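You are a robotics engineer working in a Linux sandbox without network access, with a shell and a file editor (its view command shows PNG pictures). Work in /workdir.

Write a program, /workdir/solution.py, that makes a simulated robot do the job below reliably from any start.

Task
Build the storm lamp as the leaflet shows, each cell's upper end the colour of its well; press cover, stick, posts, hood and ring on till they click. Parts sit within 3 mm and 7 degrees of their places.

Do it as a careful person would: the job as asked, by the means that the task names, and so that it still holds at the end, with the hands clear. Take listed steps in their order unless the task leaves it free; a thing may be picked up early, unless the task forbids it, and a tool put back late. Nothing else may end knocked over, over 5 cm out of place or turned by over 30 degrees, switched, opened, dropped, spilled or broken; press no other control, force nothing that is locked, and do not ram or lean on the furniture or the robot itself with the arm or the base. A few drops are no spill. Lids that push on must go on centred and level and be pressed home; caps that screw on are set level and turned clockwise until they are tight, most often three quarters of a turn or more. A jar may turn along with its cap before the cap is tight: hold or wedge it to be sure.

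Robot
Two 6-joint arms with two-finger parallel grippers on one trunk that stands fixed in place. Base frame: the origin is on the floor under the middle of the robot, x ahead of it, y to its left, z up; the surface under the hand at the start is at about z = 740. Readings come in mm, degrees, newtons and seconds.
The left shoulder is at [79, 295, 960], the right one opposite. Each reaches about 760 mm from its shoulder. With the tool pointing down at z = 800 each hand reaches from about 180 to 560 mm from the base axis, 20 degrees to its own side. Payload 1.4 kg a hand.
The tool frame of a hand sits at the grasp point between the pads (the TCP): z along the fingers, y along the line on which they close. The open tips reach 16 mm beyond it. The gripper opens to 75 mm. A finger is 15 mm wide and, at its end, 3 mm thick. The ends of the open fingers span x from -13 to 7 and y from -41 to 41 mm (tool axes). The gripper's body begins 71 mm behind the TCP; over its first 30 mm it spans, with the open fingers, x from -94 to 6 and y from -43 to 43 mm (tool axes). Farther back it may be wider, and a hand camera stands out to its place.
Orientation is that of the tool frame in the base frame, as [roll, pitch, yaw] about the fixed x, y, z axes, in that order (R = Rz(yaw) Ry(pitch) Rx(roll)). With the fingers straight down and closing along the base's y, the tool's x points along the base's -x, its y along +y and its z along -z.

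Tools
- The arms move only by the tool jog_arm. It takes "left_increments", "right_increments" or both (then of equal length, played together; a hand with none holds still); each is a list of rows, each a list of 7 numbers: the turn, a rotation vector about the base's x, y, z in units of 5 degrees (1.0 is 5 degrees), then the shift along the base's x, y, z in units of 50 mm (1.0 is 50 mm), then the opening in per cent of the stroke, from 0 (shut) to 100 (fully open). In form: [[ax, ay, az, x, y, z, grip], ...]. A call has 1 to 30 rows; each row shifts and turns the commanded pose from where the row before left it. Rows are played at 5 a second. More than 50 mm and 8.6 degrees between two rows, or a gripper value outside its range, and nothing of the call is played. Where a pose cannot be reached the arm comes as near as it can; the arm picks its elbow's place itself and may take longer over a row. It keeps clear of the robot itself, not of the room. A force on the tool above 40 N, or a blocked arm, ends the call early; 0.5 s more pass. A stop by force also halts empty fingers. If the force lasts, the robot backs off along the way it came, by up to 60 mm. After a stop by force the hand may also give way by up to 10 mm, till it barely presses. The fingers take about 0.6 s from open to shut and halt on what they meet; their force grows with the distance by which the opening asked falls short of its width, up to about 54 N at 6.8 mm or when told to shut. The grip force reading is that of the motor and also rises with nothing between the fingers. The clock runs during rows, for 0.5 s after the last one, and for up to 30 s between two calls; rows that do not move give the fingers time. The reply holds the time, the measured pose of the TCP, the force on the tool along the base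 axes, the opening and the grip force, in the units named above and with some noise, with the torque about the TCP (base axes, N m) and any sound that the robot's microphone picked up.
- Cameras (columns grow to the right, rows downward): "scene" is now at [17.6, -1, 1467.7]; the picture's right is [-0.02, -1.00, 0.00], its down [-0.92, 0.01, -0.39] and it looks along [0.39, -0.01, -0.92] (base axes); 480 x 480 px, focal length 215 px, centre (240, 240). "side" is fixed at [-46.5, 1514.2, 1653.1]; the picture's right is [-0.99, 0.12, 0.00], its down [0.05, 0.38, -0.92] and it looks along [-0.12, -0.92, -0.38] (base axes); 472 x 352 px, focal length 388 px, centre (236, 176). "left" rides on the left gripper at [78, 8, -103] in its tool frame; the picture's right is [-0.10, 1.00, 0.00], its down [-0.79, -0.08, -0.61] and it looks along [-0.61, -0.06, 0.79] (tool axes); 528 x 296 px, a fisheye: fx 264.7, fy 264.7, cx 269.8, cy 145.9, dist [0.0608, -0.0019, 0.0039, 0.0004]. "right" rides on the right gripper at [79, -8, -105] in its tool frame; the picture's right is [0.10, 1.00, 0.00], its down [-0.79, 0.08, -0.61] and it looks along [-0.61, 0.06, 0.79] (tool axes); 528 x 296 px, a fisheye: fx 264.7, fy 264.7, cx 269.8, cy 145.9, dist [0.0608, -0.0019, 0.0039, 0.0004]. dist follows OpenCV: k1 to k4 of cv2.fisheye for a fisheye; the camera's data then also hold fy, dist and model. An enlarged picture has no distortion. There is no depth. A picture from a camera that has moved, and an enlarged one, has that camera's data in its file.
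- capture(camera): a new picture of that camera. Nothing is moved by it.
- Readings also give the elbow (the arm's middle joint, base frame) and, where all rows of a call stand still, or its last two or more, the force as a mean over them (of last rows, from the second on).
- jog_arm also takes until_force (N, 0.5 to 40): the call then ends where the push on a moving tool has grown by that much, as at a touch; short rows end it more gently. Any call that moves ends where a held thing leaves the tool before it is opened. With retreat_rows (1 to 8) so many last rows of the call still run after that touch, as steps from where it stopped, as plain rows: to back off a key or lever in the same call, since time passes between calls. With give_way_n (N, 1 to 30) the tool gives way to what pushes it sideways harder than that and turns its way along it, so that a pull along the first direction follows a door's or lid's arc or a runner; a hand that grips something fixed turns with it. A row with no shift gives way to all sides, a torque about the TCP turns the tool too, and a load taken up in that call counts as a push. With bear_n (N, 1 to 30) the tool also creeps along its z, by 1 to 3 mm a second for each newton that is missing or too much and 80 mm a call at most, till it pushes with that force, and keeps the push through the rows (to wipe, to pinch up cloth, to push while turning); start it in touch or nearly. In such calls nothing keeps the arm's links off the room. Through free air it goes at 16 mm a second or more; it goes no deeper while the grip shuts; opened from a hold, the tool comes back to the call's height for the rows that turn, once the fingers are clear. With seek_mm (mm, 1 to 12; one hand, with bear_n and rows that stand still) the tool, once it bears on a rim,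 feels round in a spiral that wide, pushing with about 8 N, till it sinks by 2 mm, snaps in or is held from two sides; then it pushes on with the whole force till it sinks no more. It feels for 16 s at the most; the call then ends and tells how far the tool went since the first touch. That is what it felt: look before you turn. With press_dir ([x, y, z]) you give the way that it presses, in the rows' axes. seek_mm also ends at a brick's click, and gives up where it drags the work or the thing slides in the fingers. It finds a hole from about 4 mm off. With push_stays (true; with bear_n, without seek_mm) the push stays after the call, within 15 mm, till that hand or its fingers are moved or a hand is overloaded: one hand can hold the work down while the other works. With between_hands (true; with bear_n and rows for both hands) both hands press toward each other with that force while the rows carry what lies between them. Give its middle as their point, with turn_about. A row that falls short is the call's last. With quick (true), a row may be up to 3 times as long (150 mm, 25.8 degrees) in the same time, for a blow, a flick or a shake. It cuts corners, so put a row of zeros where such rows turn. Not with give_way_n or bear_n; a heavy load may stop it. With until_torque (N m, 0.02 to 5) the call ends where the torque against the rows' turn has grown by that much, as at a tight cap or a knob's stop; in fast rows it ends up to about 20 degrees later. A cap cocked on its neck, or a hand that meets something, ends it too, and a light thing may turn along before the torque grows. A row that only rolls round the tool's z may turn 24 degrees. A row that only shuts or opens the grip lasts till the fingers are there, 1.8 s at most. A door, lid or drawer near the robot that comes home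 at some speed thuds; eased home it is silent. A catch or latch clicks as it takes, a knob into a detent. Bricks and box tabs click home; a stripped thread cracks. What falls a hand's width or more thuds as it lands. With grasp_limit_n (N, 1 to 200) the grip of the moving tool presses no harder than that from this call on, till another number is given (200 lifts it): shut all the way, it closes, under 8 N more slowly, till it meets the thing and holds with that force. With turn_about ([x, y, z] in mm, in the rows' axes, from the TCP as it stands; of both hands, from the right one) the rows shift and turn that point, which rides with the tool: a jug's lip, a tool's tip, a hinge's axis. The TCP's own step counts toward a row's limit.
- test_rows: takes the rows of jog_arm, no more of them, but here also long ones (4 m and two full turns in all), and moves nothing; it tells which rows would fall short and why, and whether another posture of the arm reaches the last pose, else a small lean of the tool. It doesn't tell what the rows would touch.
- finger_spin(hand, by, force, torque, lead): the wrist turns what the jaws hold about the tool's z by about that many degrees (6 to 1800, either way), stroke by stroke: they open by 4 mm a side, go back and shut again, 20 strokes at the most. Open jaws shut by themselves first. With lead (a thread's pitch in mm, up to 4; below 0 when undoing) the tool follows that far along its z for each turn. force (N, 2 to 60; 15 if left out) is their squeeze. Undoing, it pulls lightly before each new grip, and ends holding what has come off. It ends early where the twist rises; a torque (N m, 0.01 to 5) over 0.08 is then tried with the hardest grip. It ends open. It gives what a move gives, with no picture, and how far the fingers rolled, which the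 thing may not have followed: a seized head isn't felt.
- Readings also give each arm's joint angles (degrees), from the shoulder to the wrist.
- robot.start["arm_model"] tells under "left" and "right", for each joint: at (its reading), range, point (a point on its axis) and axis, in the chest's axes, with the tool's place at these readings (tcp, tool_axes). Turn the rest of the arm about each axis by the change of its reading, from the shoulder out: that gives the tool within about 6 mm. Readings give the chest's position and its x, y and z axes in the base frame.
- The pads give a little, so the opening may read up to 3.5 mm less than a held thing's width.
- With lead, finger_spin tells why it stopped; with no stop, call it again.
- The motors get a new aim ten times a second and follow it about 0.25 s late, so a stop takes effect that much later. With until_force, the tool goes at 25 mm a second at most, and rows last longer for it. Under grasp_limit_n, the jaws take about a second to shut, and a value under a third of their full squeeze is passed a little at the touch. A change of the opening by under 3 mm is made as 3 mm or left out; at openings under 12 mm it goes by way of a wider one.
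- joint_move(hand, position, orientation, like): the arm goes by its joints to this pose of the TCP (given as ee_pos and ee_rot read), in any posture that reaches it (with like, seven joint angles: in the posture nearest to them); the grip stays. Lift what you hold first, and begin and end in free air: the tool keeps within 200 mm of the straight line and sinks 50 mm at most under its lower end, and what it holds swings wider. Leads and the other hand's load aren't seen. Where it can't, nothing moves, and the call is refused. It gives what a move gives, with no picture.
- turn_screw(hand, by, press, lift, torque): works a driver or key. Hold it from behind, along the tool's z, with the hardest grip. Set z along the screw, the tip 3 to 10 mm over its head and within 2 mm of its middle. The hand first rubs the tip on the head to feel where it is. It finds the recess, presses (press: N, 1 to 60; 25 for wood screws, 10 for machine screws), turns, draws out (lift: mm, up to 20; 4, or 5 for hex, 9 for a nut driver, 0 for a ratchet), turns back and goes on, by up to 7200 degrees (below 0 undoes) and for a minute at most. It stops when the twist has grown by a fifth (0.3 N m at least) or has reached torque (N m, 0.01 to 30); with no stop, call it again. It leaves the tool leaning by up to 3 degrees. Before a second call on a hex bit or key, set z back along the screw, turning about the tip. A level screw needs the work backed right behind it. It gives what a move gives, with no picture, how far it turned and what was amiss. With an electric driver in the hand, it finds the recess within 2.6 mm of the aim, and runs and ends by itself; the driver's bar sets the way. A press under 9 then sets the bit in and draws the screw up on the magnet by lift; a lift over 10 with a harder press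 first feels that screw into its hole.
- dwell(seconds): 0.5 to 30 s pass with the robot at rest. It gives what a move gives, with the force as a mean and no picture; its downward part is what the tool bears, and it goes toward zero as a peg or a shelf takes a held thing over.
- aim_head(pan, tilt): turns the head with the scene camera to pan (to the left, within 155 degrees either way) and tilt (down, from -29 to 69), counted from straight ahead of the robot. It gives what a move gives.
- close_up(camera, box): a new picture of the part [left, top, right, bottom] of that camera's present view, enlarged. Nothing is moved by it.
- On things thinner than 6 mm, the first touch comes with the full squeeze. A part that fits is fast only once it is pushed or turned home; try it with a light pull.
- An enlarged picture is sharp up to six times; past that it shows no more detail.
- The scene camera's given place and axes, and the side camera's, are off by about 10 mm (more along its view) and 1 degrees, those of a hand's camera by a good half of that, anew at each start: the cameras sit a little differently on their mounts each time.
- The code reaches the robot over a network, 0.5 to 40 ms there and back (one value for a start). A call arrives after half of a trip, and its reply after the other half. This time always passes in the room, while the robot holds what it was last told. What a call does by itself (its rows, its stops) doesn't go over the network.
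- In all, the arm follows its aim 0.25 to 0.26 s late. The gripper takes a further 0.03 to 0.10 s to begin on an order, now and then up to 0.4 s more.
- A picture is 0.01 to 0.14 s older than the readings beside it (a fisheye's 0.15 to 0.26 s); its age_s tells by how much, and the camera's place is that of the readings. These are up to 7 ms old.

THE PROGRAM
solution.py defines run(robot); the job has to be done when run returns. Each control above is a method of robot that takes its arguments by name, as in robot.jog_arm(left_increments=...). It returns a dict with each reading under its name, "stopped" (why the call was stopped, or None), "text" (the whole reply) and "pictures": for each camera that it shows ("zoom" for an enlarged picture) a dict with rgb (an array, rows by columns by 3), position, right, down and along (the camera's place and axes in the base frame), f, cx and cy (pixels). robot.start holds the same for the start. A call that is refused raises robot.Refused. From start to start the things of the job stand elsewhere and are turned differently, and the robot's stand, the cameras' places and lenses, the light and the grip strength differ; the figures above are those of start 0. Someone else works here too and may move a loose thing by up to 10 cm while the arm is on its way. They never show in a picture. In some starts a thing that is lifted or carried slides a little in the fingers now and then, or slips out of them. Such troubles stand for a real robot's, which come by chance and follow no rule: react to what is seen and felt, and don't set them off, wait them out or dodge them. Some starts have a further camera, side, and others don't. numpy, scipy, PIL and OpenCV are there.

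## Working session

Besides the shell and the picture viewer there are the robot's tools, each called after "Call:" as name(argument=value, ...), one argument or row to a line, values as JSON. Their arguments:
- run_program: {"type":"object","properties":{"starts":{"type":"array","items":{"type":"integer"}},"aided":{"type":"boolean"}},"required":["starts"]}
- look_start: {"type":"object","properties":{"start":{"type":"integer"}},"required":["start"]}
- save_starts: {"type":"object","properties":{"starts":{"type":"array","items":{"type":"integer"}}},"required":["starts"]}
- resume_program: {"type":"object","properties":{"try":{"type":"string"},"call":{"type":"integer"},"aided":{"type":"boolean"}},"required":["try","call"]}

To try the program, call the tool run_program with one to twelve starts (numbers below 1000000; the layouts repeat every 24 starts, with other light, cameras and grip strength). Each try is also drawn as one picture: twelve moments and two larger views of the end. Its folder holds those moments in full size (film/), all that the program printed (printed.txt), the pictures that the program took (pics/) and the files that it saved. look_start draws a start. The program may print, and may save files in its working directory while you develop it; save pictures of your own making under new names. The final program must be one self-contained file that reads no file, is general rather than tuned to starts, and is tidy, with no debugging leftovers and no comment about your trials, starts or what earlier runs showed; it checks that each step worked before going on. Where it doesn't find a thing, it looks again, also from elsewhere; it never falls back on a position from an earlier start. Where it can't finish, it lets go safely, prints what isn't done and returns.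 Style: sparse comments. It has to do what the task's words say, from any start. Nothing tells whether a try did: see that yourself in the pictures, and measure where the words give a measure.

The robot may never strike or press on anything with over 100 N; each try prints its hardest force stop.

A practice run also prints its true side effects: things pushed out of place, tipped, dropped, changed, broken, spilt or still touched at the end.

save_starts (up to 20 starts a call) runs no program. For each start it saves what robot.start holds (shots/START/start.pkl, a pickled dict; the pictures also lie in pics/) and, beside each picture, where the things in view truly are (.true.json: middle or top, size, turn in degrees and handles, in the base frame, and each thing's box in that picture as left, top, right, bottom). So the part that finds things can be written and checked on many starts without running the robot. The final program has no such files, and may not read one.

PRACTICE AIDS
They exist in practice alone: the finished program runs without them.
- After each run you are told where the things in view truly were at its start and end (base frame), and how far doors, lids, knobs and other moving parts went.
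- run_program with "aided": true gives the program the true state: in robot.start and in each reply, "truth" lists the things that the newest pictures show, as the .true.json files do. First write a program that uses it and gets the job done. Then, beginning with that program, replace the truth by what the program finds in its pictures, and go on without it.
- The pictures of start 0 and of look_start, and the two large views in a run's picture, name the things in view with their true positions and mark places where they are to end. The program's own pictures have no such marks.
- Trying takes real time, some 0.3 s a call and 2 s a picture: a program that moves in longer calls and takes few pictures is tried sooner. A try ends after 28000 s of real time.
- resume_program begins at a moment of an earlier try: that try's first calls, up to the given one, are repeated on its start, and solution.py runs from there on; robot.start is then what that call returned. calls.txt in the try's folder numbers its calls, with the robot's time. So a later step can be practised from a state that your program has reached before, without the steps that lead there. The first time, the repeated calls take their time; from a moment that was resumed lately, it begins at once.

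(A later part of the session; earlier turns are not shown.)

```bash
cd /workdir && cat src/f_arm.py src/g_room.py
```

```text
# ---------------------------------------------------------------- arms

JOINTS = [0, 1, 3, 4, 5, 6]
SQUARE = np.array([0.0, 0, 90, 90, 90, 0])
AXES = np.eye(3)[[2, 1, 1, 1, 0, 2]]
STIFFNESS = np.radians([80, 80, 80, 10, 10, 10])
FLEX = np.array([0, 0.05, -0.02, 0.43, 1.2, 0])
PLAY = np.array([0.17, 0.08, 0.03, 0.05, 0.09, 0.08])
SCATTER = np.array([0.12, 0.16, 0.17, 0.14, 0.12, 0.13])
DRIFT = 0.13
STROKE, TIP = 75.0, 14.0


def links(axes, points, angles):
    """How each link of a chain has moved when its joints have turned by these angles."""
    K = np.cross(np.eye(3), axes[:, None])
    a = np.radians(angles)[..., None, None]
    M = np.zeros(a.shape[:-2] + (4, 4))
    M[..., :3, :3] = np.eye(3) + np.sin(a) * K + (1 - np.cos(a)) * (K @ K)
    M[..., :3, 3] = points - (M[..., :3, :3] @ points[..., None])[..., 0]
    M[..., 3, 3] = 1
    for j in range(1, 6):
        M[..., j, :, :] = M[..., j - 1, :, :] @ M[..., j, :, :]
    return M


class Chain:
    """Kinematics from the shoulder; angles count from the posture with all axes square."""

    def __init__(self, start, side):
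        model = start["arm_model"][side]
        axes, points = unit(np.array(model["axis"])[JOINTS]), np.array(model["point"])[JOINTS]
        M = links(axes, points, SQUARE - np.array(model["at"])[JOINTS])
        self.signs = np.sign(np.einsum("jab,jb,ja->j", M[:, :3, :3], axes, AXES))
        self.low, self.high = np.sort((np.array(model["range"])[JOINTS].T - SQUARE) * self.signs, axis=0)
        self.shoulder = pose(p=points[0] + start["chest position"])
        self.points = np.array([apply(T, p) for T, p in zip(M, points)]) - points[0]
        self.points[4] = self.points[5] = self.points[5, 0], 0, self.points[4, 2]
        self.tool = pose(hand_axes(0), apply(M[5], model["tcp"]) - points[0])

    def pose(self, q):
        return links(AXES, self.points, q)[..., 5, :, :] @ self.tool

    def axes(self, q):
        M = links(AXES, self.points, q)
        return ((M[..., :3, :3] @ AXES[..., None])[..., 0],
                (M[..., :3, :3] @ self.points[..., None])[..., 0] + M[..., :3, 3], M[..., 5, :, :] @ self.tool)

    def rates(self, q, point=(0, 0, 0)):
        """Shift of a point of the tool, and the tool's turn, for a degree of each joint."""
        axes, points, T = self.axes(q)
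        return np.vstack([np.radians(np.cross(axes, apply(T, point) - points)).T, axes.T])

    def weight(self, q):
        """The torque of the arm's own weight on each joint."""
        axes, P, T = self.axes(q)
        P = np.moveaxis(P, -2, 0)
        loads = ((1, 12, (P[1] + P[2]) / 2), (2, 10, (P[2] + P[3]) / 2), (3, 7, P[4]),
                 (5, 8, (T @ [-30, 0, -100, 1])[..., :3]))
        return sum((np.arange(6) <= last) * (np.cross(np.moveaxis(centre - P, 0, -2), -force * UP) * axes).sum(-1)
                   for last, force, centre in loads) / 1000

    def angles(self, T):
        """Joint angles for tool poses; not a number where a pose is too far."""
        M = T @ inv(self.tool)
        wrist = M[..., :3, :3] @ self.points[4] + M[..., :3, 3]
        heading = np.arctan2(wrist[..., 1], wrist[..., 0])
        c, s = np.cos(heading)[..., None], np.sin(heading)[..., None]
        row0, row1 = c * M[..., 0, :3] + s * M[..., 1, :3], c * M[..., 1, :3] - s * M[..., 0, :3]
        pitch = np.arctan2(row0[..., 2], M[..., 2, 2])
        flat = self.points[:, 0] + 1j * self.points[:, 2]
        upper, fore, last = np.diff(flat[1:5])
        aim = np.hypot(wrist[..., 0], wrist[..., 1]) + 1j * wrist[..., 2] - flat[1] - last * np.exp(-1j * pitch)
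        with np.errstate(invalid="ignore"):
            bend = np.arccos((abs(aim) ** 2 - abs(upper) ** 2 - abs(fore) ** 2) / (2 * abs(upper) * abs(fore)))
            elbow = np.angle(fore / upper) + bend
            lift = np.angle((upper + fore * np.exp(-1j * elbow)) / aim)
        return np.degrees(np.stack([heading, lift, elbow, pitch - lift - elbow,
                                    -np.arcsin(np.clip(row1[..., 2], -1, 1)),
                                    np.arctan2(row1[..., 0], row1[..., 1])], -1))

    def slack(self, q):
        """Degrees to the nearest joint limit, or to the stretched elbow."""
        low = np.maximum(self.low, [-110, -90, -52, -135, -75, -180])
        return np.nan_to_num(np.minimum(q - low, self.high - q), nan=-99).min(-1)


class Arm(Body):
    """The true tool frame of one arm, and the driving of it against its friction."""

    def __init__(self, world, robot, side):
        self.robot, self.side, self.chain = robot, side, Chain(robot.start, side)
        stand = Body(world, "stand", None, nudge(self.chain.shoulder, [4, 0, -1, 0, -0.8, 0]), (7, 4, 3, 0.3, 0.3, 0.5))
        super().__init__(world, "hand", stand, np.eye(4), (1, 0.4, 0.4, 1.8, 2, 2) + (DRIFT,) * 6)
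        self.error = np.array([0, 0, 0.5] + [0.0] * 9)
        self.q, self.play, self.learnt = None, np.zeros(6), np.zeros((2, 6))
        self.unsure = variance([1] * 3 + [0.1] * 15)
        self.read(robot.start)
        self.command, self.opening, self.snaps = self.read_pose, STROKE, 0
        self.load, self.span = None, 0
        self.mount = inv(self.read_pose) @ Picture(robot.start["pictures"][side]).read
        self.camera = Body(world, "camera", self, self.mount, (3.5, 3.5, 7, 0.6, 0.6, 0.6))

    def correct(self, d):
        self.error += d
        q = self.q + self.bias(self.q) + self.play
        self.T, J = self.chain.pose(q), self.chain.rates(q)
        self.rates = np.tile(np.vstack([self.T[:3, :3].T @ J[:3], self.T[:3, :3].T @ J[3:]]), 2)

    def bias(self, q):
        return self.error[:6] + self.error[6:] + FLEX * self.chain.weight(q)

    def read(self, reply, path=()):
        side, chain = self.side, self.chain
        self.read_pose = pose(Rotation.from_euler("xyz", reply[side + "_ee_rot"], degrees=True).as_matrix(),
                              reply[side + "_ee_pos"])
        self.width = reply[side + "_width"]
        self.force = np.array(reply.get(side + "_mean force", reply[side + "_contact_force"]))
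        q = (np.array(reply[side + "_joint angles"])[JOINTS] - SQUARE) * chain.signs
        q += np.linalg.pinv(chain.rates(q)[:3]) @ (self.read_pose - chain.shoulder @ chain.pose(q))[:3, 3]
        self.follow(q, path)

    def follow(self, q, path=()):
        """The joints have gone along a path to the readings q: take up their play and drift."""
        steps = np.diff([q if self.q is None else self.q, *path, q], axis=0)
        for d in steps:
            self.play = np.clip(self.play - d, -PLAY, PLAY)
        moved, P = np.abs(steps).sum(0), self.world.P
        keep, cols = np.exp(-moved / 15), np.arange(6, 12) + self.cols.start
        P[cols] *= keep[:, None]
        P[:, cols] *= keep
        P[cols, cols] += DRIFT ** 2 * (1 - keep ** 2) + 0.04 ** 2 * np.minimum(1, moved / 0.3)
        self.error[6:] *= keep
        self.q = q
        self.correct(0)

    def posture(self, T):
        """The joint readings at which the tool truly has these poses."""
        q = self.chain.angles(inv(self.parent.T) @ T)
        return q - self.bias(q) - self.play

    def pose_at(self, q):
        return self.parent.T @ self.chain.pose(q + self.bias(q) + self.play)

    def lag(self, q, way):
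        """How far the command must lead joints that move this way (0: that are to rest)."""
        weight = self.chain.weight(q)
        friction = [0.53, 0.39, 0.34, 0.72, 0.8, 0.79] + np.abs(weight) * [0, 0.12, 0.125, 0.3, 0.2, 0.2]
        sag = [0, -0.07, -0.1, 0.12, 0, 0] + weight * [0, -0.01, -0.02, -0.23, -0.97, -0.3]
        return sag + self.learnt[0] + way * (friction + self.learnt[1])

    def rows(self, commands):
        """The rows that take the commanded pose through these joint commands."""
        rows, last = [], self.command
        for T in self.chain.shoulder @ self.chain.pose(np.array(commands)):
            shift, spin = T[:3, 3] - last[:3, 3], turn_of(T[:3, :3] @ last[:3, :3].T)
            n = int(max(norm(shift) / 48, norm(spin) / 8.3)) + 1
            rows += [[*map(float, spin / n / 5), *map(float, shift / n / 50), self.opening / STROKE * 100]] * n
            last = T
        return rows, last

    def commands(self, path, push=None):
        steps = np.diff([self.q, *path], axis=0)
        ways = np.sign(steps) * (np.abs(steps).sum(0) > 0.06)
        commands = np.array(path) + self.lag(np.array(path), ways)
        if push:
            force, point = push
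            torque = np.degrees(self.chain.rates(path[-1], point)[:3].T @ force) / 1000
            commands += np.linspace(0, 1, len(path) + 1)[1:, None] * torque / STIFFNESS
        return commands, ways[-1]

    def allowed(self, path):
        """Whether the robot's own check lets the arm take this path."""
        commands = self.commands(path)[0]
        rows = self.rows(commands[::-1][::len(path) // 24 + 1][::-1])[0]
        return "every row" in self.robot.test_rows(**{self.side + "_increments": rows[:30]})["text"]

    def jog(self, rows, path=(), **options):
        """Play rows; returns the reply's text, and whether all of them were played."""
        text = ""
        for i in range(0, len(rows), 30):
            reply = self.robot.jog_arm(**{self.side + "_increments": rows[i:i + 30]}, **options)
            text += reply["text"]
            whole = not reply["stopped"] and "out of reach" not in reply["text"]
            if not whole:
                break
        self.read(reply, path if whole else ())
        self.snaps += "snap" in text
        if not whole:
            self.command = self.read_pose
            self.unsure[:6, :6] += variance([3, 3, 3, 0.8, 0.8, 0.8])
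        if self.load is not None and self.opening == 0 and self.width < self.span / 2 - 1:
            part, self.load = self.load, None
            part.attach(None)
            raise Astray(part)
        return text, whole

    def drive(self, path, push=None, learn=True):
        """Follow a path of joint readings, at its end with a force on a point of the tool."""
        commands, way = self.commands(path, push)
        ease = [] if push else [path[-1] + self.lag(path[-1], 0)]
        rows, self.command = self.rows([*commands, *[commands[-1]] * 3, *ease])
        text, whole = self.jog(rows, path)
        if not whole and not push:
            raise Trouble("the %s arm was stopped" % self.side)
        if learn and not push and way.any():
            self.learn(np.clip(path[-1] - self.q, -0.7, 0.7), way)
        return text

    def learn(self, short, way):
        """Correct the commanded pose, the sag and the friction by how far the joints have fallen short."""
        H = np.hstack([np.linalg.pinv(self.chain.rates(self.q)), np.eye(6), np.diag(way)])[way != 0]
        P = self.unsure + variance([0.12] * 3 + [0.005] * 3 + [0.02] * 6 + [0.005] * 6)
        gain = P @ H.T @ np.linalg.inv(H @ P @ H.T + 0.04 * np.eye(len(H)))
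        d, self.unsure = gain @ short[way != 0], P - gain @ H @ P
        self.command = pose(turn(-d[3:6]) @ self.command[:3, :3], self.command[:3, 3] - d[:3])
        self.learnt = self.learnt * [[0.99], [1]] + d[6:].reshape(2, 6)

    def relax(self):
        self.drive([self.q] * 2, learn=False)

    def straight(self, T, pace=6):
        """The path of a straight move of the tool to T, at pace mm a row."""
        here = self.place()
        d = gap(here, T)
        n = int(max(norm(d[:3]) / pace, norm(d[3:]) / 4)) + 2
        path = self.posture(np.array([nudge(here, d * (k + 1) / n) for k in range(n)]))
        if self.chain.slack(path).min() < min(1, self.chain.slack(self.q) - 0.5):
            raise Trouble("out of the %s arm's reach" % self.side)
        return path

    def move(self, T, pace=6, **options):
        return self.drive(self.straight(T, pace), **options)

    def trim(self, T, point, slack, tries=5):
        """Bring a point of the tool onto its place at T by the fewest joints; slack per axis in mm and degrees."""
        for attempt in range(tries + 1):
            here = self.place()
            miss = np.r_[apply(T, point) - apply(here, point), turn_of(T[:3, :3] @ here[:3, :3].T)] / slack
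            if norm(miss) < 1 or attempt == tries:
                return attempt
            J, options = self.chain.rates(self.q, point) / np.array(slack)[:, None], []
            for use in itertools.product((0, 1), repeat=6):
                A = J * use
                d = np.linalg.solve(A.T @ A + 0.02 * np.eye(6), A.T @ miss)
                if any(use) and (np.abs(d) > 0.07).sum() == sum(use):
                    options.append((norm(miss - A @ d) ** 2 + ((A * SCATTER) ** 2).sum(), d))
            if not options:
                return attempt
            d = min(options, key=lambda option: option[0])[1]
            d += (self.play + np.sign(d) * PLAY) * (d != 0)
            self.drive([self.q + d / 2, self.q + d])

    def grip(self, opening, force=200):
        self.opening = min(opening, STROKE)
        self.jog([[0] * 6 + [self.opening / STROKE * 100]] * (7 if opening == 0 else 4), grasp_limit_n=force)


# ---------------------------------------------------------------- keeping clear

# Balls that cover a finger (z, thickness, the x of each), the gripper and the links (link, x, z, radius).
FINGER = ((12.5, 3.2, (5.5, 1, -3.8)), (7, 4.5, (4.2, -2.5, -9.5)), (1, 6, (2.5, -6, -15)), (-8, 8.5, (1, -11, -22)),
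          (-18, 12, (0, -15, -29)), (-30, 16, (-2, -20, -38)), (-45, 22, (-4, -28, -52)), (-60, 26, (-6, -32, -58, -80)))
GRIPPER = ([(x, y, -86, 22) for x in (-12, -44, -76) for y in (-28, 0, 28)] + [(-44, 0, z, 34) for z in (-120, -160)]
           + [(87, 0, -113, 28), (50, 0, -125, 16), (15, 0, -128, 16)])
LINKS = ([(1, 20, z, 48) for z in (120, 180, 240, 305)] + [(2, x, 365, 46) for x in (60, 110, 160, 210, 265)]
         + [(3, 305, 335, 34), (3, 333, 291, 40), (4, 265, 310, 34)])
# Balls round a hand that the robot itself keeps off its body.
GUARD = np.array([(x, s * y, z, r) for s in (1, -1) for x, y, z, r in (
    (5, 41, 10, 16), (-14, 20, -9, 39), (8, 53, -31, 14), (1, 52, -58, 26), (-51, 49, -81, 31), (-92, 61, -61, 17),
    (-44, 0, -140, 43), (72, 10, -107, 28), (107, 13, -127, 9))])


def hidden_by_robot(eyes, points):
    """Whether the robot's plate is in the line from each eye to each point."""
    return eyes[..., 0] + (points - eyes)[..., 0] * np.clip((895 - eyes[..., 2]) / (points - eyes)[..., 2], 0, 1) < 160


def prism(T, x, y, length, width, radius, low, high):
    return inv(T @ at(x, y, (low + high) / 2)), np.array([length, width, (high - low) / 2]), radius


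def bulk(body, T=None):
    return [prism(body.place() if T is None else T, *piece) for piece in BULK[body.kind]]


def distances(points, prisms):
    """From each point to the nearest prism."""
    best = np.full(points.shape[:-1], 200.0)
    for T, half, radius in prisms:
        d = np.abs(points @ T[:3, :3].T + T[:3, 3]) - half
        flat = np.hypot(np.maximum(d[..., 0], 0), np.maximum(d[..., 1], 0))
        flat += np.minimum(np.maximum(d[..., 0], d[..., 1]), 0) - radius
        best = np.minimum(best, np.hypot(np.maximum(flat, 0), np.maximum(d[..., 2], 0))
                          + np.minimum(np.maximum(flat, d[..., 2]), 0))
    return best


def hand_balls(opening):
    return np.array([(x, s * (opening + thick) / 2, z, thick / 2) for z, thick, xs in FINGER for x in xs for s in (1, -1)]
                    + GRIPPER)


def part_balls(kind, T):
    balls = []
    for x, y, length, _, radius, low, high in BULK[kind]:
        r = min(radius, 5, (high - low) / 2)
        around = np.arange(0, 2 * np.pi, 2 * np.pi / max(1, int(radius / 3) * (radius > r) + 3 * (radius > r)))
        balls += [(x + dx + (radius - r) * np.cos(a), y + (radius - r) * np.sin(a), z, r)
                  for z in np.linspace(low + r, high - r, int((high - low) / 22) + 2)
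                  for a in around for dx in {-length, length}]
    balls = np.array(balls)
    return np.c_[apply(T, balls[:, :3]), balls[:, 3]]


def arm_balls(arm, q, held=None):
    """Centres in the room, and radii, of the balls that cover an arm in these postures."""
    if held is None:
        held = hand_balls(max(arm.width, arm.opening))
        if arm.load is not None:
            held = np.vstack([held, part_balls(arm.load.kind, arm.load.T)])
    M = arm.parent.T @ links(AXES, arm.chain.points, q + arm.error[:6])
    hand = np.swapaxes((M[..., 5, :, :] @ arm.chain.tool)[..., :3, :] @ np.c_[held[:, :3], np.ones(len(held))].T, -1, -2)
    rest = np.stack([(M[..., link, :3, :] @ [x, 0, z, 1]) for link, x, z, _ in LINKS], -2)
    return np.concatenate([hand, rest], -2), np.r_[held[:, 3], [ball[3] for ball in LINKS]]


def apart(balls, others, least=4):
    """Room between two arms; the robot itself keeps all but their fingers well apart."""
    (A, a), (B, b) = balls, others
    A, a, B, b = A[..., a > least, :], a[a > least], B[b > least], b[b > least]
    d = np.sqrt(np.maximum((A ** 2).sum(-1)[..., None] + (B ** 2).sum(-1) - 2 * A @ B.T, 0))
    return (d - (a + 8 * (a > 15))[:, None] - b - 8 * (b > 15)).min((-1, -2))


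def even_path(chain, corners, pace):
    """Postures along straight joint moves, about pace mm apart, closer at the ends; and the length."""
    fine = np.vstack([np.linspace(a, b, 12)[:-1] for a, b in zip(corners, corners[1:])] + [corners[-1]])
    steps = np.maximum(np.linalg.norm(np.diff(chain.pose(fine)[:, :3, 3], axis=0), axis=1),
                       6 * np.abs(np.diff(fine, axis=0)).max(1))
    s = np.r_[0, np.cumsum(steps + 1e-6)]
    t = np.linspace(0, 1, int(1.3 * s[-1] / pace) + 4)
    t = (t - 0.6 * np.sin(2 * np.pi * t) / (2 * np.pi)) * s[-1]
    return np.stack([np.interp(t, s, joint) for joint in fine.T], 1), s[-1]


class Room:
    """The arms, the parts and the furniture, and safe ways between them."""

    def __init__(self, robot):
        self.robot, self.world = robot, World()
        self.arms = [Arm(self.world, robot, side) for side in ("left", "right")]
        self.parts, self.attempt = [], 0
        self.area, self.reached, self.leaflet = None, [], None
        self.furnish()
        self.random = np.random.default_rng(0)

    def other(self, arm):
        return self.arms[arm is self.arms[0]]

    def furnish(self, reached=()):
        """The table, the robot and the unseen room round it; the leaflets behind the parts; whatever is beside them."""
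        self.furniture = [prism(at(), 500, 0, 1500, 1500, 0, TABLE - 200, TABLE), prism(at(), -50, 0, 200, 400, 0, 830, 893),
                          prism(at(), 10, 0, 0, 0, 45, 893, 1500), prism(at(), -630, 0, 500, 1500, 0, 0, 2000)]
        self.furniture += [prism(at(), -370, y, 500, 500, 0, 0, 2000) for y in (910, -910)]
        if self.area is None:
            self.furniture += [prism(at(), 500, 0, 1500, 1500, 0, TABLE, TABLE + 140),
                               prism(at(), 650, 0, 200, 1500, 0, TABLE, 1020)]
            return
        self.reached += list(reached)
        bounds = np.vstack([self.area, *(points - [16, 0] for points in self.reached)])
        (_, right), (far, left) = bounds.min(0), bounds.max(0)
        foot = at(far + 18, self.leaflet, TABLE)
        self.furniture += [prism(foot @ pose(turn([0, 30, 0])), 50, 0, 50, 250, 0, 0, 315)]
        self.furniture += [prism(foot @ pose(turn([0, 6, 0])), 112, y, 100, 400, 0, 0, 274) for y in (585, -585)]
        self.furniture += [prism(at(z=TABLE), 400, y, 400, 200, 0, 0, 85) for y in (left + 235, right - 235)]

    def get(self, *kinds):
        return [part for part in self.parts if part.kind in kinds]

    def obstacles(self, *skip):
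        return self.furniture + [piece for part in self.parts if part not in skip and part.parent not in self.arms
                                 for piece in bulk(part)]

    def clearance(self, arm, q, obstacles, held=None):
        """Room to the obstacles, and to the margin that the robot keeps between a hand and its own body."""
        centres, radii = arm_balls(arm, q, held)
        T = arm.chain.shoulder @ arm.chain.pose(q)
        guard = GUARD[:, :3] @ np.swapaxes(T[..., :3, :3], -1, -2) + T[..., None, :3, 3]
        body = [prism(arm.chain.shoulder, 0, 0, 0, 0, 50, 0, 120), prism(at(), -50, 0, 200, 400, 0, 798, 854)]
        return np.minimum((distances(centres, obstacles) - radii).min(-1), (distances(guard, body) - GUARD[:, 3]).min(-1) - 8)

    def elbow_room(self, arm, q, held=None):
        other = self.other(arm)
        return apart(arm_balls(arm, q, held), arm_balls(other, other.q))

    def raised(self, arm, q, height):
        """A posture that holds the tool higher, leaning and drawn in where it must be."""
        T = arm.pose_at(q)
        out = turn([0, 0, q[0]])
        for lean, back in ((0, 0), (10, 10), (20, 20), (30, 30), (45, 40), (60, 50)):
            high = arm.posture(pose(turn(-lean * out[:, 1]) @ T[:3, :3], T[:3, 3] + height * UP - back * out[:, 0]))
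            if arm.chain.slack(high) > 5:
                return high
        return q

    def routes(self, arm, goal):
        heights = (0, 35, 70, 110, 160)
        ups, downs = ([q] + [self.raised(arm, q, h) for h in heights[1:]] for q in (arm.q, goal))
        ways = [[arm.q, up, down, goal] for up in ups for down in downs]
        yield from sorted(ways, key=lambda way: even_path(arm.chain, way, 100)[1])
        for count in range(300):
            up, down = (side[self.random.integers(4)] for side in (ups, downs))
            vias = up + (down - up) * np.sort(self.random.random(1 + count % 2))[:, None]
            vias += self.random.normal([0, -12, -5, -10, 0, 0], [18, 15, 15, 20, 12, 20], vias.shape)
            if arm.chain.slack(vias).min() > 5:
                yield [arm.q, up, *vias, down, goal]

    def level_routes(self, arm, goal):
        """Ways that keep a carried part level and low: straight or round something, rising at once or late."""
        A, B = arm.place() @ arm.load.T, arm.pose_at(goal) @ arm.load.T
        a, b, spin = A[:3, 3], B[:3, 3], turn_of(B @ inv(A))
        along, far = unit(b - a)[:2], norm((b - a)[:2])
        heights = {round(z) for z in (a[2], b[2], *(min(a[2], b[2]) + np.array([12, 28, 50]))) if z > min(a[2], b[2]) - 1}
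        for z, aside, late in itertools.product(heights, (0, 35, -35, 70, -70, 110, -110), (0, 95)):
            if far > 1.2 * (abs(aside) + late) and (not late or z < b[2] - 10):
                top, end = max(z, b[2]), b[:2] - late * unit(along)
                middle = (a[:2] + end) / 2 + aside * unit(along)[::-1] * [1, -1]
                corners = np.array([a, [*a[:2], z], [*middle, z], [*end, z], [*end, top], [*b[:2], top], b])
                points = np.vstack([np.linspace(p, q, int(norm(q - p) / 30) + 2)[1:] for p, q in zip(corners, corners[1:])])
                gone = np.cumsum(np.linalg.norm(np.diff([a, *points], axis=0) * [1, 1, 0.2], axis=1) + 1e-3)
                q = arm.posture(np.array([pose(turn(spin * s) @ A[:3, :3], p) for p, s in zip(points, gone / gone[-1])]) @ inv(arm.load.T))
                if arm.chain.slack(q).min() > 3 and np.abs(np.diff([arm.q, *q], axis=0)).max() < 60:
                    yield [arm.q, *q[:-1], goal]

    def plan_travel(self, arm, goal):
        """A clear path with room to spare: with a load low and slow, else over the tops of loose parts."""
        if arm.chain.slack(goal) < 0:
            return None
        obstacles, found, loaded = self.obstacles(), [], arm.load is not None
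        level = list(self.level_routes(arm, goal)) if loaded else []
        for count, corners in enumerate(itertools.chain(level, self.routes(arm, goal)), -len(level)):
            path, length = even_path(arm.chain, corners, 12)
            centres, radii = arm_balls(arm, path)
            room = np.minimum(self.clearance(arm, path, obstacles), self.elbow_room(arm, path))
            low = (centres[..., 2] - radii).min(-1) - TABLE

            def lack(have, most, rate, axes):
                ends = [have[end] + rate * np.linalg.norm((centres - centres[end])[:, 0, :axes], axis=1) for end in (0, -1)]
                return max(0, (np.minimum(most, np.minimum(*ends)) - have).max() - 2)

            if lack(room, 9, 0.1, 3) == 0:
                risk = 40 * lack(room, 22, 0.3, 3) + (0 if loaded else 10 * lack(low, 95, 0.8, 2))
                found.append((length * (low.mean() / 40 + (count >= 0) if loaded else 1) + risk, count, corners))
                if count >= 0 and risk < 30 or count > 30 and len(found) > 5:
                    break
        for _, _, corners in sorted(found)[:4]:
            path = even_path(arm.chain, corners, 16 if loaded else 36)[0][1:]
            if arm.allowed(path):
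                return path

    def travel(self, arm, goal, *later):
        """Take an arm to a posture, first parking the other one if it is in the way there or later."""
        if arm.chain.slack(np.array([goal, *later])).min() < 0:
            raise Trouble("out of the %s arm's reach" % arm.side)
        needed = np.array([goal, *later, *(np.linspace(arm.q, goal, 8) if arm.load else ())])
        path = self.plan_travel(arm, goal) if self.elbow_room(arm, needed).min() > (30 if arm.load else 5) else None
        if path is None:
            self.park(self.other(arm))
            path = self.plan_travel(arm, goal)
        if path is None:
            raise Trouble("no clear way for the %s arm" % arm.side)
        arm.drive(path)

    def park(self, arm):
        """Take an arm to its own side, if need be after the other one."""
        for one in (arm, self.other(arm), arm):
            out = np.sign(one.parent.T[1, 3])
            paths = (self.plan_travel(one, np.array([out * heading, 0, -8, -20, 0, 0])) for heading in (10, -10, 30))
            path = next((path for path in paths if path is not None), None)
            if path is not None:
                one.drive(path)
                if one is arm:
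                    return
        raise Trouble("the %s arm cannot get out of the way" % arm.side)
```

```bash
cd /workdir && cat src/h_eyes.py src/i_find.py
```

```text
# ---------------------------------------------------------------- looking

class Eyes(Room):
    """Pictures of the hand cameras, fitted into the filter."""

    def __init__(self, robot):
        super().__init__(robot)
        self.lens = {}
        rest = robot.dwell(seconds=2)
        for arm in self.arms:
            arm.read(rest)
            self.lens[arm] = Picture(robot.capture(camera=arm.side)["pictures"][arm.side])
            arm.mount = arm.camera.T = inv(arm.chain.shoulder @ arm.chain.pose(arm.q)) @ self.lens[arm].read

    def picture(self, arm, point=None, radius=0):
        """The whole view, or an enlarged one of radius mm round a point of the room."""
        if point is None:
            pic = Picture(self.robot.capture(camera=arm.side)["pictures"][arm.side])
        else:
            lens, P = self.lens[arm], apply(inv(arm.camera.place()), point)
            half = int(np.clip(lens.f * np.arctan(radius / norm(P)), 44, 147))
            x, y = np.clip(lens.pixel(P), half, lens.limit - half).astype(int).tolist()
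            reply = self.robot.close_up(camera=arm.side, box=[x - half, y - half, x + half, y + half])
            pic = Picture(reply["pictures"]["zoom"])
        arm.follow(arm.chain.angles(inv(arm.chain.shoulder) @ pic.read @ inv(arm.mount)))
        pic.arm = arm
        return pic

    def scenery(self, camera, *skip):
        """What may hide a part from a camera."""
        things = [(part.shape, part.place(camera)) for part in self.parts if part not in skip]
        things.append((SHAPES["robot"], inv(camera.place())))
        return things + [(hand_shape(round(arm.width), True), arm.place(camera)) for arm in self.arms if arm not in skip]

    def match(self, pic, shape, T, doubt, others):
        """The best fit of a shape near the pose T; None where the picture should not show it."""
        edges = Edges(pic, shape, T, others)
        if len(edges.u) < 14:
            return None
        J = edges.rates()
        blur, start = np.sqrt(((J @ doubt) * J).sum(1).mean()), T
        if blur > 3.5:
            draws = self.random.multivariate_normal(np.zeros(6), doubt, int(min(24, 2 * blur)))
            guesses = [T] + [nudge(T, 1.3 * d) for d in draws]
            start = search(pic, shape, guesses, 2.5 * blur * edges.mm, others)[0][1]
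        return refine(pic, shape, T, np.linalg.inv(6 * doubt), others, np.clip(1.5 * blur, 2, 4), start)

    def sense(self, pic, body, least=0.15):
        """Fit one body in a picture and correct the filter. Returns the score, or None if it is out of view."""
        camera, is_hand = pic.arm.camera, body in self.arms
        shape = hand_shape(round(body.width), False) if is_hand else body.shape
        T, others = body.place(camera), self.scenery(camera, body)
        sight = self.match(pic, shape, T, body.doubt(camera) + variance([0.6, 0.6, 0.6, 0.4, 0.4, 0.4]), others)
        if sight is None:
            return None
        if sight.score < 0.22 and not is_hand:
            wider = self.match(pic, shape, T, body.doubt(camera) + variance([2.5, 2.5, 2.5, 2, 2, 2]), others)
            sight = wider if wider.score > 1.25 * sight.score else sight
        believed = sight.score < least or self.take_in(pic, body, sight)
        self.note(pic, body, shape, T, sight)
        return sight.score * believed

    def take_in(self, pic, body, sight):
        """Correct the filter by a fit. In an unexpected place only a clear fit is believed: the part has moved."""
        camera, line = pic.arm.camera, inv(sight.T)[:3, 3]
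        error = variance([0.15, 0.15, 0.15, 0.2, 0.2, 0.2]) * (9 if body in self.arms else 1)
        error[:3, :3] += np.outer(line, line) * 0.007 ** 2
        info = np.linalg.solve(np.eye(6) + sight.info @ error, sight.info)
        self.mind(body, camera, sight, info)
        if body.surprise(camera, sight.T, info) > 20 and body not in self.arms:
            if sight.score * min(1, sight.count / 45) < 0.22:
                return False
            level = body.level()
            moved = np.abs(gap(body.place(camera) @ level, sight.T @ level))
            body.loosen(moved * (1 if body.parent else [1, 1, 0, 0, 0, 1]), level)
        body.observe(camera, sight.T, info / max(1, body.surprise(camera, sight.T, info) / 20))
        return True

    def mind(self, *args):
        pass

    def note(self, *args):
        pass

    def say(self, *words):
        pass

    def look(self, arm, point, radius, *bodies, least=0.15):
        pic = self.picture(arm, point, radius)
        return [self.sense(pic, body, least) for body in bodies]

    def visible(self, arm, T, points):
        """What share of the points the arm's camera sees from each pose of the tool."""
        other, cameras = self.other(arm), T @ arm.camera.T
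        eyes, rays = cameras[:, None, :3, 3], points - cameras[:, None, :3, 3]
        seen = self.lens[arm].shows(self.lens[arm].pixel(rays @ cameras[:, :3, :3]), 8) & ~hidden_by_robot(eyes, points)
        own = hand_shape(round(arm.opening), True).cast(arm.camera.T[:3, 3], unit(rays @ T[:, :3, :3]).reshape(-1, 3))[0]
        seen &= np.isinf(own).reshape(seen.shape)
        centres, radii = arm_balls(other, other.q, hand_balls(other.width))
        lengths, offsets = np.linalg.norm(rays, axis=2), centres - eyes
        along = unit(rays) @ np.swapaxes(offsets, 1, 2)
        seen &= ~(((offsets ** 2).sum(2)[:, None] - along ** 2 < radii ** 2) & (along < lengths[..., None])).any(2)
        return seen.mean(1)

    def viewpoints(self, arm, points, distance, side=None, later=()):
        """Clear postures from which the arm's camera sees these points, best first.

        With side, it looks across that direction; later are postures that the other arm will take.
        """
        n, draw, other, middle = 4000, self.random.uniform, self.other(arm), points.mean(0)
        heading = np.degrees(np.arctan2(*(middle - arm.parent.T[:3, 3])[1::-1]))
        R = Rotation.from_euler("ZY", np.c_[heading + draw(-100, 100, n), draw(-50, 20, n)], degrees=True).as_matrix()
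        T = np.tile(np.eye(4), (n, 1, 1))
        T[:, :3, :3] = R = R @ hand_axes(0)
        sights = unit(np.c_[-np.tan(np.radians(draw(20, 48, n))), draw(-0.9, 0.9, n), np.ones(n)])
        reach = distance * draw(1, 2, n)
        T[:, :3, 3] = middle - (R @ (arm.mount[:3, 3] + sights * reach[:, None])[..., None])[..., 0]
        q = arm.posture(T)
        ok = arm.chain.slack(q) > 6
        q, T, reach = q[ok], T[ok], reach[ok]
        lines = unit(middle - (T @ arm.camera.T)[:, :3, 3])
        cost = reach / distance + np.abs(q - arm.q).max(1) / 150 + 5 * (1 - self.visible(arm, T, points))
        if side is None:
            cost += 3 * (lines[:, 2] + 0.87) ** 2
        else:
            cost += 2 * (lines @ unit(side * [1, 1, 0])) ** 2 + 6 * (lines[:, 2] + 0.42) ** 2
        found, hand = [], hand_balls(arm.opening)
        for batch in np.array_split(np.argsort(cost), len(q) // 150 + 1):
            balls = arm_balls(arm, q[batch], hand)
            room = np.min([self.clearance(arm, q[batch], self.obstacles(), hand)]
                          + [apart(balls, arm_balls(other, p)) - 5 for p in (other.q, *later)], axis=0)
            found += [(cost[i] + max(0, 28 - r) / 15, i) for i, r in zip(batch, room) if r > 12]
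            if len(found) > 20:
                break
        self.say("view", len(found), min(found)[0] if found else None)
        return [q[i] for _, i in sorted(found)]

    def view(self, arm, points, distance, side=None, later=()):
        arm.opening = 4
        for q in self.viewpoints(arm, np.array(points), distance, side, later)[:3]:
            path = self.plan_travel(arm, q)
            if path is not None:
                arm.drive(path)
                return True
        return False


# ---------------------------------------------------------------- finding the parts

SPOTS = np.array([(x, y) for y in (-120, 40, 200, -280, 360, -440) for x in (390, 230, 550)], float)
SHIFTS = (0, 0), (-50, 70), (60, -70)


def patch(spot, half=80, height=TABLE + 20):
    return np.array([[spot[0] + x, spot[1] + y, height] for x in (-half, 0, half) for y in (-half, 0, half)])


def overlap(kind, T, other):
    balls = part_balls(kind, T)
    return (distances(np.vstack([balls[:, :3], apply(T, SHAPES[kind].middle)]), bulk(other))).min() < 0


class Finder(Eyes):
    """The search for the parts on the table."""

    def looker(self, point, swap):
        """Choose an empty hand to look at a point, and take the other one out of its way."""
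        central = abs(point[1]) < 200
        arm = self.arms[int(point[1] < 0) ^ bool(swap and central)]
        arm = arm if arm.load is None else self.other(arm)
        if central and abs(self.other(arm).place()[1, 3]) < 250:
            self.park(self.other(arm))
        return arm

    def explore(self, spots, swap=False):
        """Visit spots of the table in turn; yields an enlarged picture of each."""
        spots = list(map(tuple, spots))
        while spots:
            first = spots[0]
            arm = self.looker(first, swap)
            self.view(arm, patch(first), 300)
            for spot in list(spots):
                eye = arm.camera.place()[:3, 3]
                if spot == first or (norm(eye[:2] - spot) < eye[2] - TABLE
                                     and self.visible(arm, arm.place()[None], patch(spot))[0] > 0.85):
                    spots.remove(spot)
                    yield spot, self.picture(arm, [*spot, TABLE + 20], 150)

    def over_board(self, point):
        return any(distances(np.array([*point[:2], TABLE + 5]), bulk(board)) < 0 for board in self.get("board"))

    def sockets(self, kind):
        """Where the board can hold a part upright."""
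        return [apply(board.place(), [x, y, z]) for board in self.get("board") for x, y, r, z in HOLES
                if 0 < r - SHAPES[kind].radius < 1.5]

    def floor(self, kind, point, lying=False):
        """The height at which a part rests at a point; None where it cannot stand."""
        if kind == "board" or not self.over_board(point):
            return TABLE
        return TABLE + 18 if lying else next((p[2] for p in self.sockets(kind) if norm(p[:2] - point[:2]) < 12), None)

    def sightings(self, pic, spot, kind, rest, others, span=1):
        """The likeliest places near a spot for a part that rests in this way: (merit, sight, pose on the table)."""
        shape, camera, lying = SHAPES[kind], pic.arm.camera, lies(kind, rest)
        middle, eye = apply(rest, shape.middle), camera.place()[:3, 3]
        yaws = range(0, 360, 24) if lying else {"board": (-10, 0, 10), "base": (0, 22, 45, 67)}.get(kind, (0,))

        def stood(point, yaw):
            return at(*point[:2], self.floor(kind, point, lying) or TABLE, yaw) @ rest

        def slide(point, yaws, reach):
            guesses = [inv(camera.place()) @ stood(point, yaw) for yaw in yaws]
            if Edges(pic, shape, guesses[0], others, 12).share < 0.45:
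                return 0, point, 0
            score, T = search(pic, shape, guesses, reach, others)[0]
            T = camera.place() @ T
            ray = apply(T, shape.middle) - eye
            height = apply(stood(point, 0), shape.middle)[2]
            return score, eye + ray * (height - eye[2]) / ray[2] - middle, yaw_of(T @ inv(rest))

        steps = np.arange(-span, span + 1) * 70
        rough, found = [slide(np.add(spot, d), yaws, 42) for d in itertools.product(steps, steps)], []
        rough = sorted([r for r in rough if self.floor(kind, r[1], lying)], key=lambda r: -r[0])[:3]
        held = [slide(p, (0,), 9) for p in self.sockets(kind) if not lying and norm(p[:2] - spot) < 42 + 110 * span]
        flipped = [(score, point, yaw + 180) for score, point, yaw in rough if lying]
        for score, point, yaw in held + rough + flipped:
            if score < 0.04 or any(norm(point[:2] - T[:2, 3]) < 15 and T[:3, 2] @ stood(point, yaw)[:3, 2] > 0.8 for _, _, T in found):
                continue
            fine = yaw + np.arange(-12, 13, 3) if lying or kind == "board" else range(0, 360, 6) if kind in KEYED else (0,)
            T = stood(*slide(point, fine, 10)[1:])
            D = inv(camera.place()) @ T
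            A, B = adjoint(inv(D)), adjoint(pose(T[:3, :3].T, shape.middle))
            doubt = A @ camera.doubt() @ A.T + B @ variance([4, 4, 2, 1, 1, 5]) @ B.T
            sight = refine(pic, shape, D, np.linalg.inv(doubt), others)
            share = Edges(pic, shape, sight.T, others).share
            found.append((sight.score * min(1, share / 0.75), sight, T))
        return sorted(found, key=lambda find: -find[0])

    def strays(self, pic, spot, kind, heights):
        """The likeliest poses near a spot for a part that has fallen onto or against something: (merit, pose)."""
        shape, camera = SHAPES[kind], pic.arm.camera
        C, hands, others = camera.place(), self.scenery(camera, *self.parts), self.scenery(camera)
        rests = [pose(turn([0, 0, yaw]) @ turn([tilt, 0, 0])) @ pose(p=-shape.middle)
                 for tilt, count in ((0, 1), (22, 6), (45, 10), (68, 14), (90, 15)) for yaw in np.arange(count) * 360 / count]
        rough, found = [], []
        for x, y, z in itertools.product((-70, 0, 70), (-70, 0, 70), heights):
            guesses = [inv(C) @ at(spot[0] + x, spot[1] + y, z + shape.size / 2) @ rest for rest in rests]
            if Edges(pic, shape, guesses[0], hands, 12).share > 0.45:
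                rough += search(pic, shape, guesses, 42, hands, 2)
        twins = [(part.shape, inv(part.place(camera))) for part in self.get(*(CELLS if kind in CELLS else [kind]))]
        for _, T in sorted(rough, key=lambda find: -find[0]):
            line = apply(T, shape.middle)
            if len(found) < 10 and all(twin.cast(S[:3, 3], unit(S[:3, :3] @ line)[None])[1] < 0 for twin, S in twins):
                A = adjoint(pose(T[:3, :3].T @ swing(UP, line), shape.middle))
                sight = Sight(T)
                for share in (1, 0.4):
                    doubt = A @ variance(share * np.array([3, 3, 14, 8, 8, 8])) @ A.T
                    sight = self.match(pic, shape, sight.T, doubt, others) or Sight(T)
                found.append((sight.score * min(1, Edges(pic, shape, sight.T, others).share / 0.6), C @ sight.T))
        return sorted(found, key=lambda find: -find[0])

    def admit(self, pic, kind, merit, sight, T):
        """Take a sighting into the map, unless something better explains that place."""
        rivals = [part for part in self.parts if "board" not in (kind, part.kind) and overlap(kind, T, part)
                  or kind == part.kind and norm(gap(part.T, T)[:3]) < (1000 if kind == "board" else 42)]
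        part = next((part for part in rivals if part.kind == kind and abs(gap(part.T, T)[3:]).max() < 10
                     and norm(gap(part.T, T)[:3]) < 42), None)
        if any(rival.merit > merit for rival in rivals if rival is not part):
            return
        self.parts = [one for one in self.parts if one not in rivals]
        part = part or Body(self.world, kind, None, T, [0] * 6)
        if part not in rivals or part.merit < min(merit, 0.4):
            self.stand(part, T, 20)
        part.merit = max(part.merit, merit)
        self.parts.append(part)
        if merit > 0.4:
            self.take_in(pic, part, sight)

    def taken(self, kind, T, part, hollow=()):
        return kind != "board" and any(overlap(kind, T, one) for one in self.parts
                                       if one is not part and one.kind not in ("board", *hollow))

    def stand(self, part, T, spread):
        part.put(None, T, [0] * 6)
        loose = 3 if self.over_board(T[:3, 3]) and part.kind != "board" or lies(part.kind, T) else 0.2
        part.loosen([spread, spread, loose / 2, loose, loose, 6], part.level())

    def scan(self, pic, spot, kinds):
        for group in [kind for kind in kinds if kind == "board"], [kind for kind in kinds if kind != "board"]:
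            finds = []
            for kind in group:
                others = self.scenery(pic.arm.camera, *[part for part in self.parts if "board" == kind or "board" != part.kind])
                rest = LYING[kind] if kind == "ring" else at()
                finds += [(kind, *find) for find in self.sightings(pic, spot, kind, rest, others, 1 + (kind == "board"))]
            for find in sorted(finds, key=lambda find: -find[1]):
                if find[1] > 0.24:
                    self.admit(pic, *find)
        self.parts = [part for part in self.parts if self.floor(part.kind, part.T[:3, 3], lies(part.kind, part.T))]

    def missing(self):
        return [kind for kind, count in COUNTS.items() if len(self.get(kind)) < count]

    def survey(self):
        """Look for the parts that are missing, each time from elsewhere; whether all are found."""
        for arm in self.arms:
            arm.grip(40)
            self.look(arm, apply(arm.place(), -10 * UP), 65, arm)
        for spot, pic in self.explore(SPOTS + SHIFTS[self.attempt % 3], self.attempt % 2):
            self.scan(pic, spot, self.missing() if self.attempt else COUNTS)
            if self.attempt and not self.missing():
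                break
        self.say("survey", [(part.kind, round(part.merit, 2)) for part in self.parts])
        for kind, count in COUNTS.items():
            for part in sorted(self.get(kind), key=lambda part: -part.merit):
                if not part.sure and sum(one.sure for one in self.get(kind)) < count:
                    part.sure = part.merit > 0.45 and kind not in ("base", "cover", "ring") or self.inspect(part)
                if not part.sure:
                    self.parts.remove(part)
        return not self.missing()

    def chart(self):
        """Add what stands in the board, and bound the work area."""
        board, = self.get("board")
        self.root, = self.get("base")
        self.area = np.vstack([part_balls(part.kind, part.T)[:, :2] for part in self.parts if part is not board]
                              + [apply(board.T, box((-125, 125), (-65, 65), (0,)))[:, :2]])
        for kind, (x, y, _, z) in zip(("post", "post", "stick"), (HOLES[4], HOLES[5], HOLES[7])):
            self.parts.append(Body(self.world, kind, board, at(x, y, z), [0.5, 0.5, 0.5, 1, 1, 1]))
            self.parts[-1].attach(None)
        self.leaflet = board.T[1, 3] - 155
        self.furnish()

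    def close_looks(self, points, size, steep=2):
        """Yields enlarged pictures of some points of the room, each from another side."""
        middle = np.mean(points, axis=0)
        for attempt in range(4):
            arm = self.looker(middle, attempt % 2)
            if self.view(arm, points, 200 + size, self.random.normal(size=3) if attempt >= steep else None):
                yield self.picture(arm, middle, size + 40)

    def inspect(self, part):
        """Make sure of a loose part from close by, and of which way round it is."""
        shape, T = part.shape, part.place()
        middle, lying = apply(T, shape.middle), lies(part.kind, T)
        rest = LYING[part.kind] if lying else at()
        for pic in self.close_looks(patch(middle, shape.size), shape.size):
            others = self.scenery(pic.arm.camera, part)
            finds = [(*find, kind) for kind in (CELLS if part.kind in CELLS and not lying else [part.kind])
                     for find in self.sightings(pic, middle[:2], kind, rest, others, 0)]
            merit, sight, T, kind = max(finds, key=lambda find: find[0], default=(0, None, None, None))
            self.say("inspect", part.kind, [round(find[0], 2) for find in finds], kind)
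            if merit > 0.27 and kind == part.kind and not self.taken(kind, T, part):
                part.merit = merit
                self.stand(part, T, 10)
                self.take_in(pic, part, sight)
                if part.kind not in MARKS or self.read_marks(pic, part):
                    return True
        return False

    def pin_down(self, part, T):
        """Make sure, from several sides, of a part that rests askew or on something."""
        shape, good, turned = part.shape, 0, part.kind not in ("cover", "hood")
        part.put(None, T, [8] * 6, pose(p=shape.middle))
        middle = apply(T, shape.middle)
        for count, pic in enumerate(self.close_looks(patch(middle, shape.size, middle[2]), shape.size, 1)):
            camera = pic.arm.camera
            if (self.sense(pic, part, 0.22) or 0) > 0.25:
                good += 1
                if not turned:
                    T, others = part.place(camera), self.scenery(camera, part)
                    yaw = max(range(0, 180, 5), key=lambda yaw: search(pic, shape, [T @ at(yaw=yaw)], 1, others)[0][0])
                    part.attach(None, at(yaw=yaw))
                    part.loosen([0, 0, 0, 0, 0, 4])
                    self.sense(pic, part)
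                    turned = part.kind not in MARKS or self.read_marks(pic, part)
            self.say("pin", part.kind, good, part.place()[:3, 3], tilt_of(part.place()))
            if good > 1 and turned or good < count:
                break
        hollow = "base", "cover", "hood", "globe"
        return good > 1 and turned and self.can_rest(part) and not self.taken(part.kind, part.place(), part, hollow)

    def can_rest(self, part):
        """Whether a part lies over the table, and is borne on all sides of its middle."""
        balls = part_balls(part.kind, part.place())
        room = distances(balls[:, :3], self.obstacles(part)) - balls[:, 3]
        borne = (balls[room < 9, :2] - part.middle()[:2]) @ np.array([turn([0, 0, a])[0, :2] for a in range(0, 360, 30)]).T
        return (balls[:, 2] - balls[:, 3]).min() > TABLE - 7 and borne.max(0, initial=-99).min() > -10

    def read_marks(self, pic, part):
        """Turn the base or the cover to where its key or arrow shows, and read the wells' colours."""
        camera, (mark, period) = pic.arm.camera, MARKS[part.kind]
        others, scores = self.scenery(camera, part), {}
        for yaw in range(0, 360, period):
            T = part.place(camera) @ at(yaw=yaw)
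            sight = refine(pic, mark, T, [0.3] * 5 + [1], others + [(part.shape, T)], 2)
            scores[yaw] = sight.score
        second, best = sorted(scores, key=scores.get)[-2:]
        self.say("marks", part.kind, {k: round(v, 2) for k, v in scores.items()})
        if scores[best] < max(0.25, scores[second] + 0.15):
            return False
        part.attach(None, at(yaw=best))
        if part.kind == "base":
            around = np.radians(np.arange(0, 360, 10))
            rim = np.c_[14.5 * np.cos(around), 14.5 * np.sin(around), 33.7 + 0 * around]
            pixels = [pic.pixel(apply(part.place(camera) @ at(x, y), rim)).clip(0, pic.limit).astype(int) for x, y in WELLS]
            red = np.array([pic.kinds[u[:, 1], u[:, 0], STUFF["R"]].mean() for u in pixels])
            self.say("wells", red * 10)
            if np.diff(np.sort(red))[1] < 0.12:
                return False
            self.wells = ["R" if value > np.median(red) else "K" for value in red]
            part.shape = base_shape(self.wells)
        return True

    def recognise(self, pic, spot, part, heights):
        """Whether a missing part is near a spot: standing, lying, or fallen onto something at one of these heights."""
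        kind, others = part.kind, self.scenery(pic.arm.camera)
        rests = [rest for rest in (at(), LYING.get(kind))[kind == "ring":] if rest is not None]

        def resting(spot, span):
            finds = [(merit, T) for rest in rests for merit, _, T in self.sightings(pic, spot, kind, rest, others, span)
                     if not self.taken(kind, T, part)]
            return max(finds, key=lambda find: find[0], default=(0, None))

        merit, T = resting(spot, 1)
        fallen = self.strays(pic, spot, kind, heights)[:1] if merit < 0.4 and kind not in ("board", "base") else []
        for _, S in fallen:
            merit, T = max((merit, T), resting(apply(S, part.shape.middle)[:2], 0), key=lambda find: find[0])
        self.say("find", kind, np.array(spot), merit, *[v for m, S in fallen for v in (m, S[:3, 3], tilt_of(S))])
        fallen = [(worth, S) for worth, S in fallen if worth > 0.27]
        if any(0.8 * worth > merit and self.pin_down(part, S) for worth, S in fallen):
            return True
        if merit > 0.26:
            self.stand(part, T, 10)
            if self.inspect(part):
                return True
        return any(0.8 * worth <= merit and self.pin_down(part, S) for worth, S in fallen)

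    def find(self, part):
        """Look for a part that has moved or fallen, from where it last was outwards."""
        last = part.middle()[:2]
        low, high = self.area.min(0) - 110, self.area.max(0) + 110
        self.parts.remove(part)
        try:
            for attempt, shift in enumerate(SHIFTS[:2]):
                spots = sorted([s for s in SPOTS + shift if (s > low).all() and (s < high).all()], key=lambda s: norm(s - last))
                for spot, pic in self.explore([last] + spots, attempt):
                    tops = [apply(one.place(), BULK[one.kind][0][-1] * UP) for one in self.get("base", "cover", "globe", "hood")]
                    highest = max([top[2] for top in tops if norm(top[:2] - spot) < 150], default=TABLE)
                    if self.recognise(pic, spot, part, np.arange(TABLE + 5, highest + 25, 40)):
                        return self.furnish(part_balls(part.kind, part.place())[:, :2] if part.kind != "board" else ())
            raise Trouble("the %s is lost" % part.kind)
        finally:
            self.parts.append(part)
```

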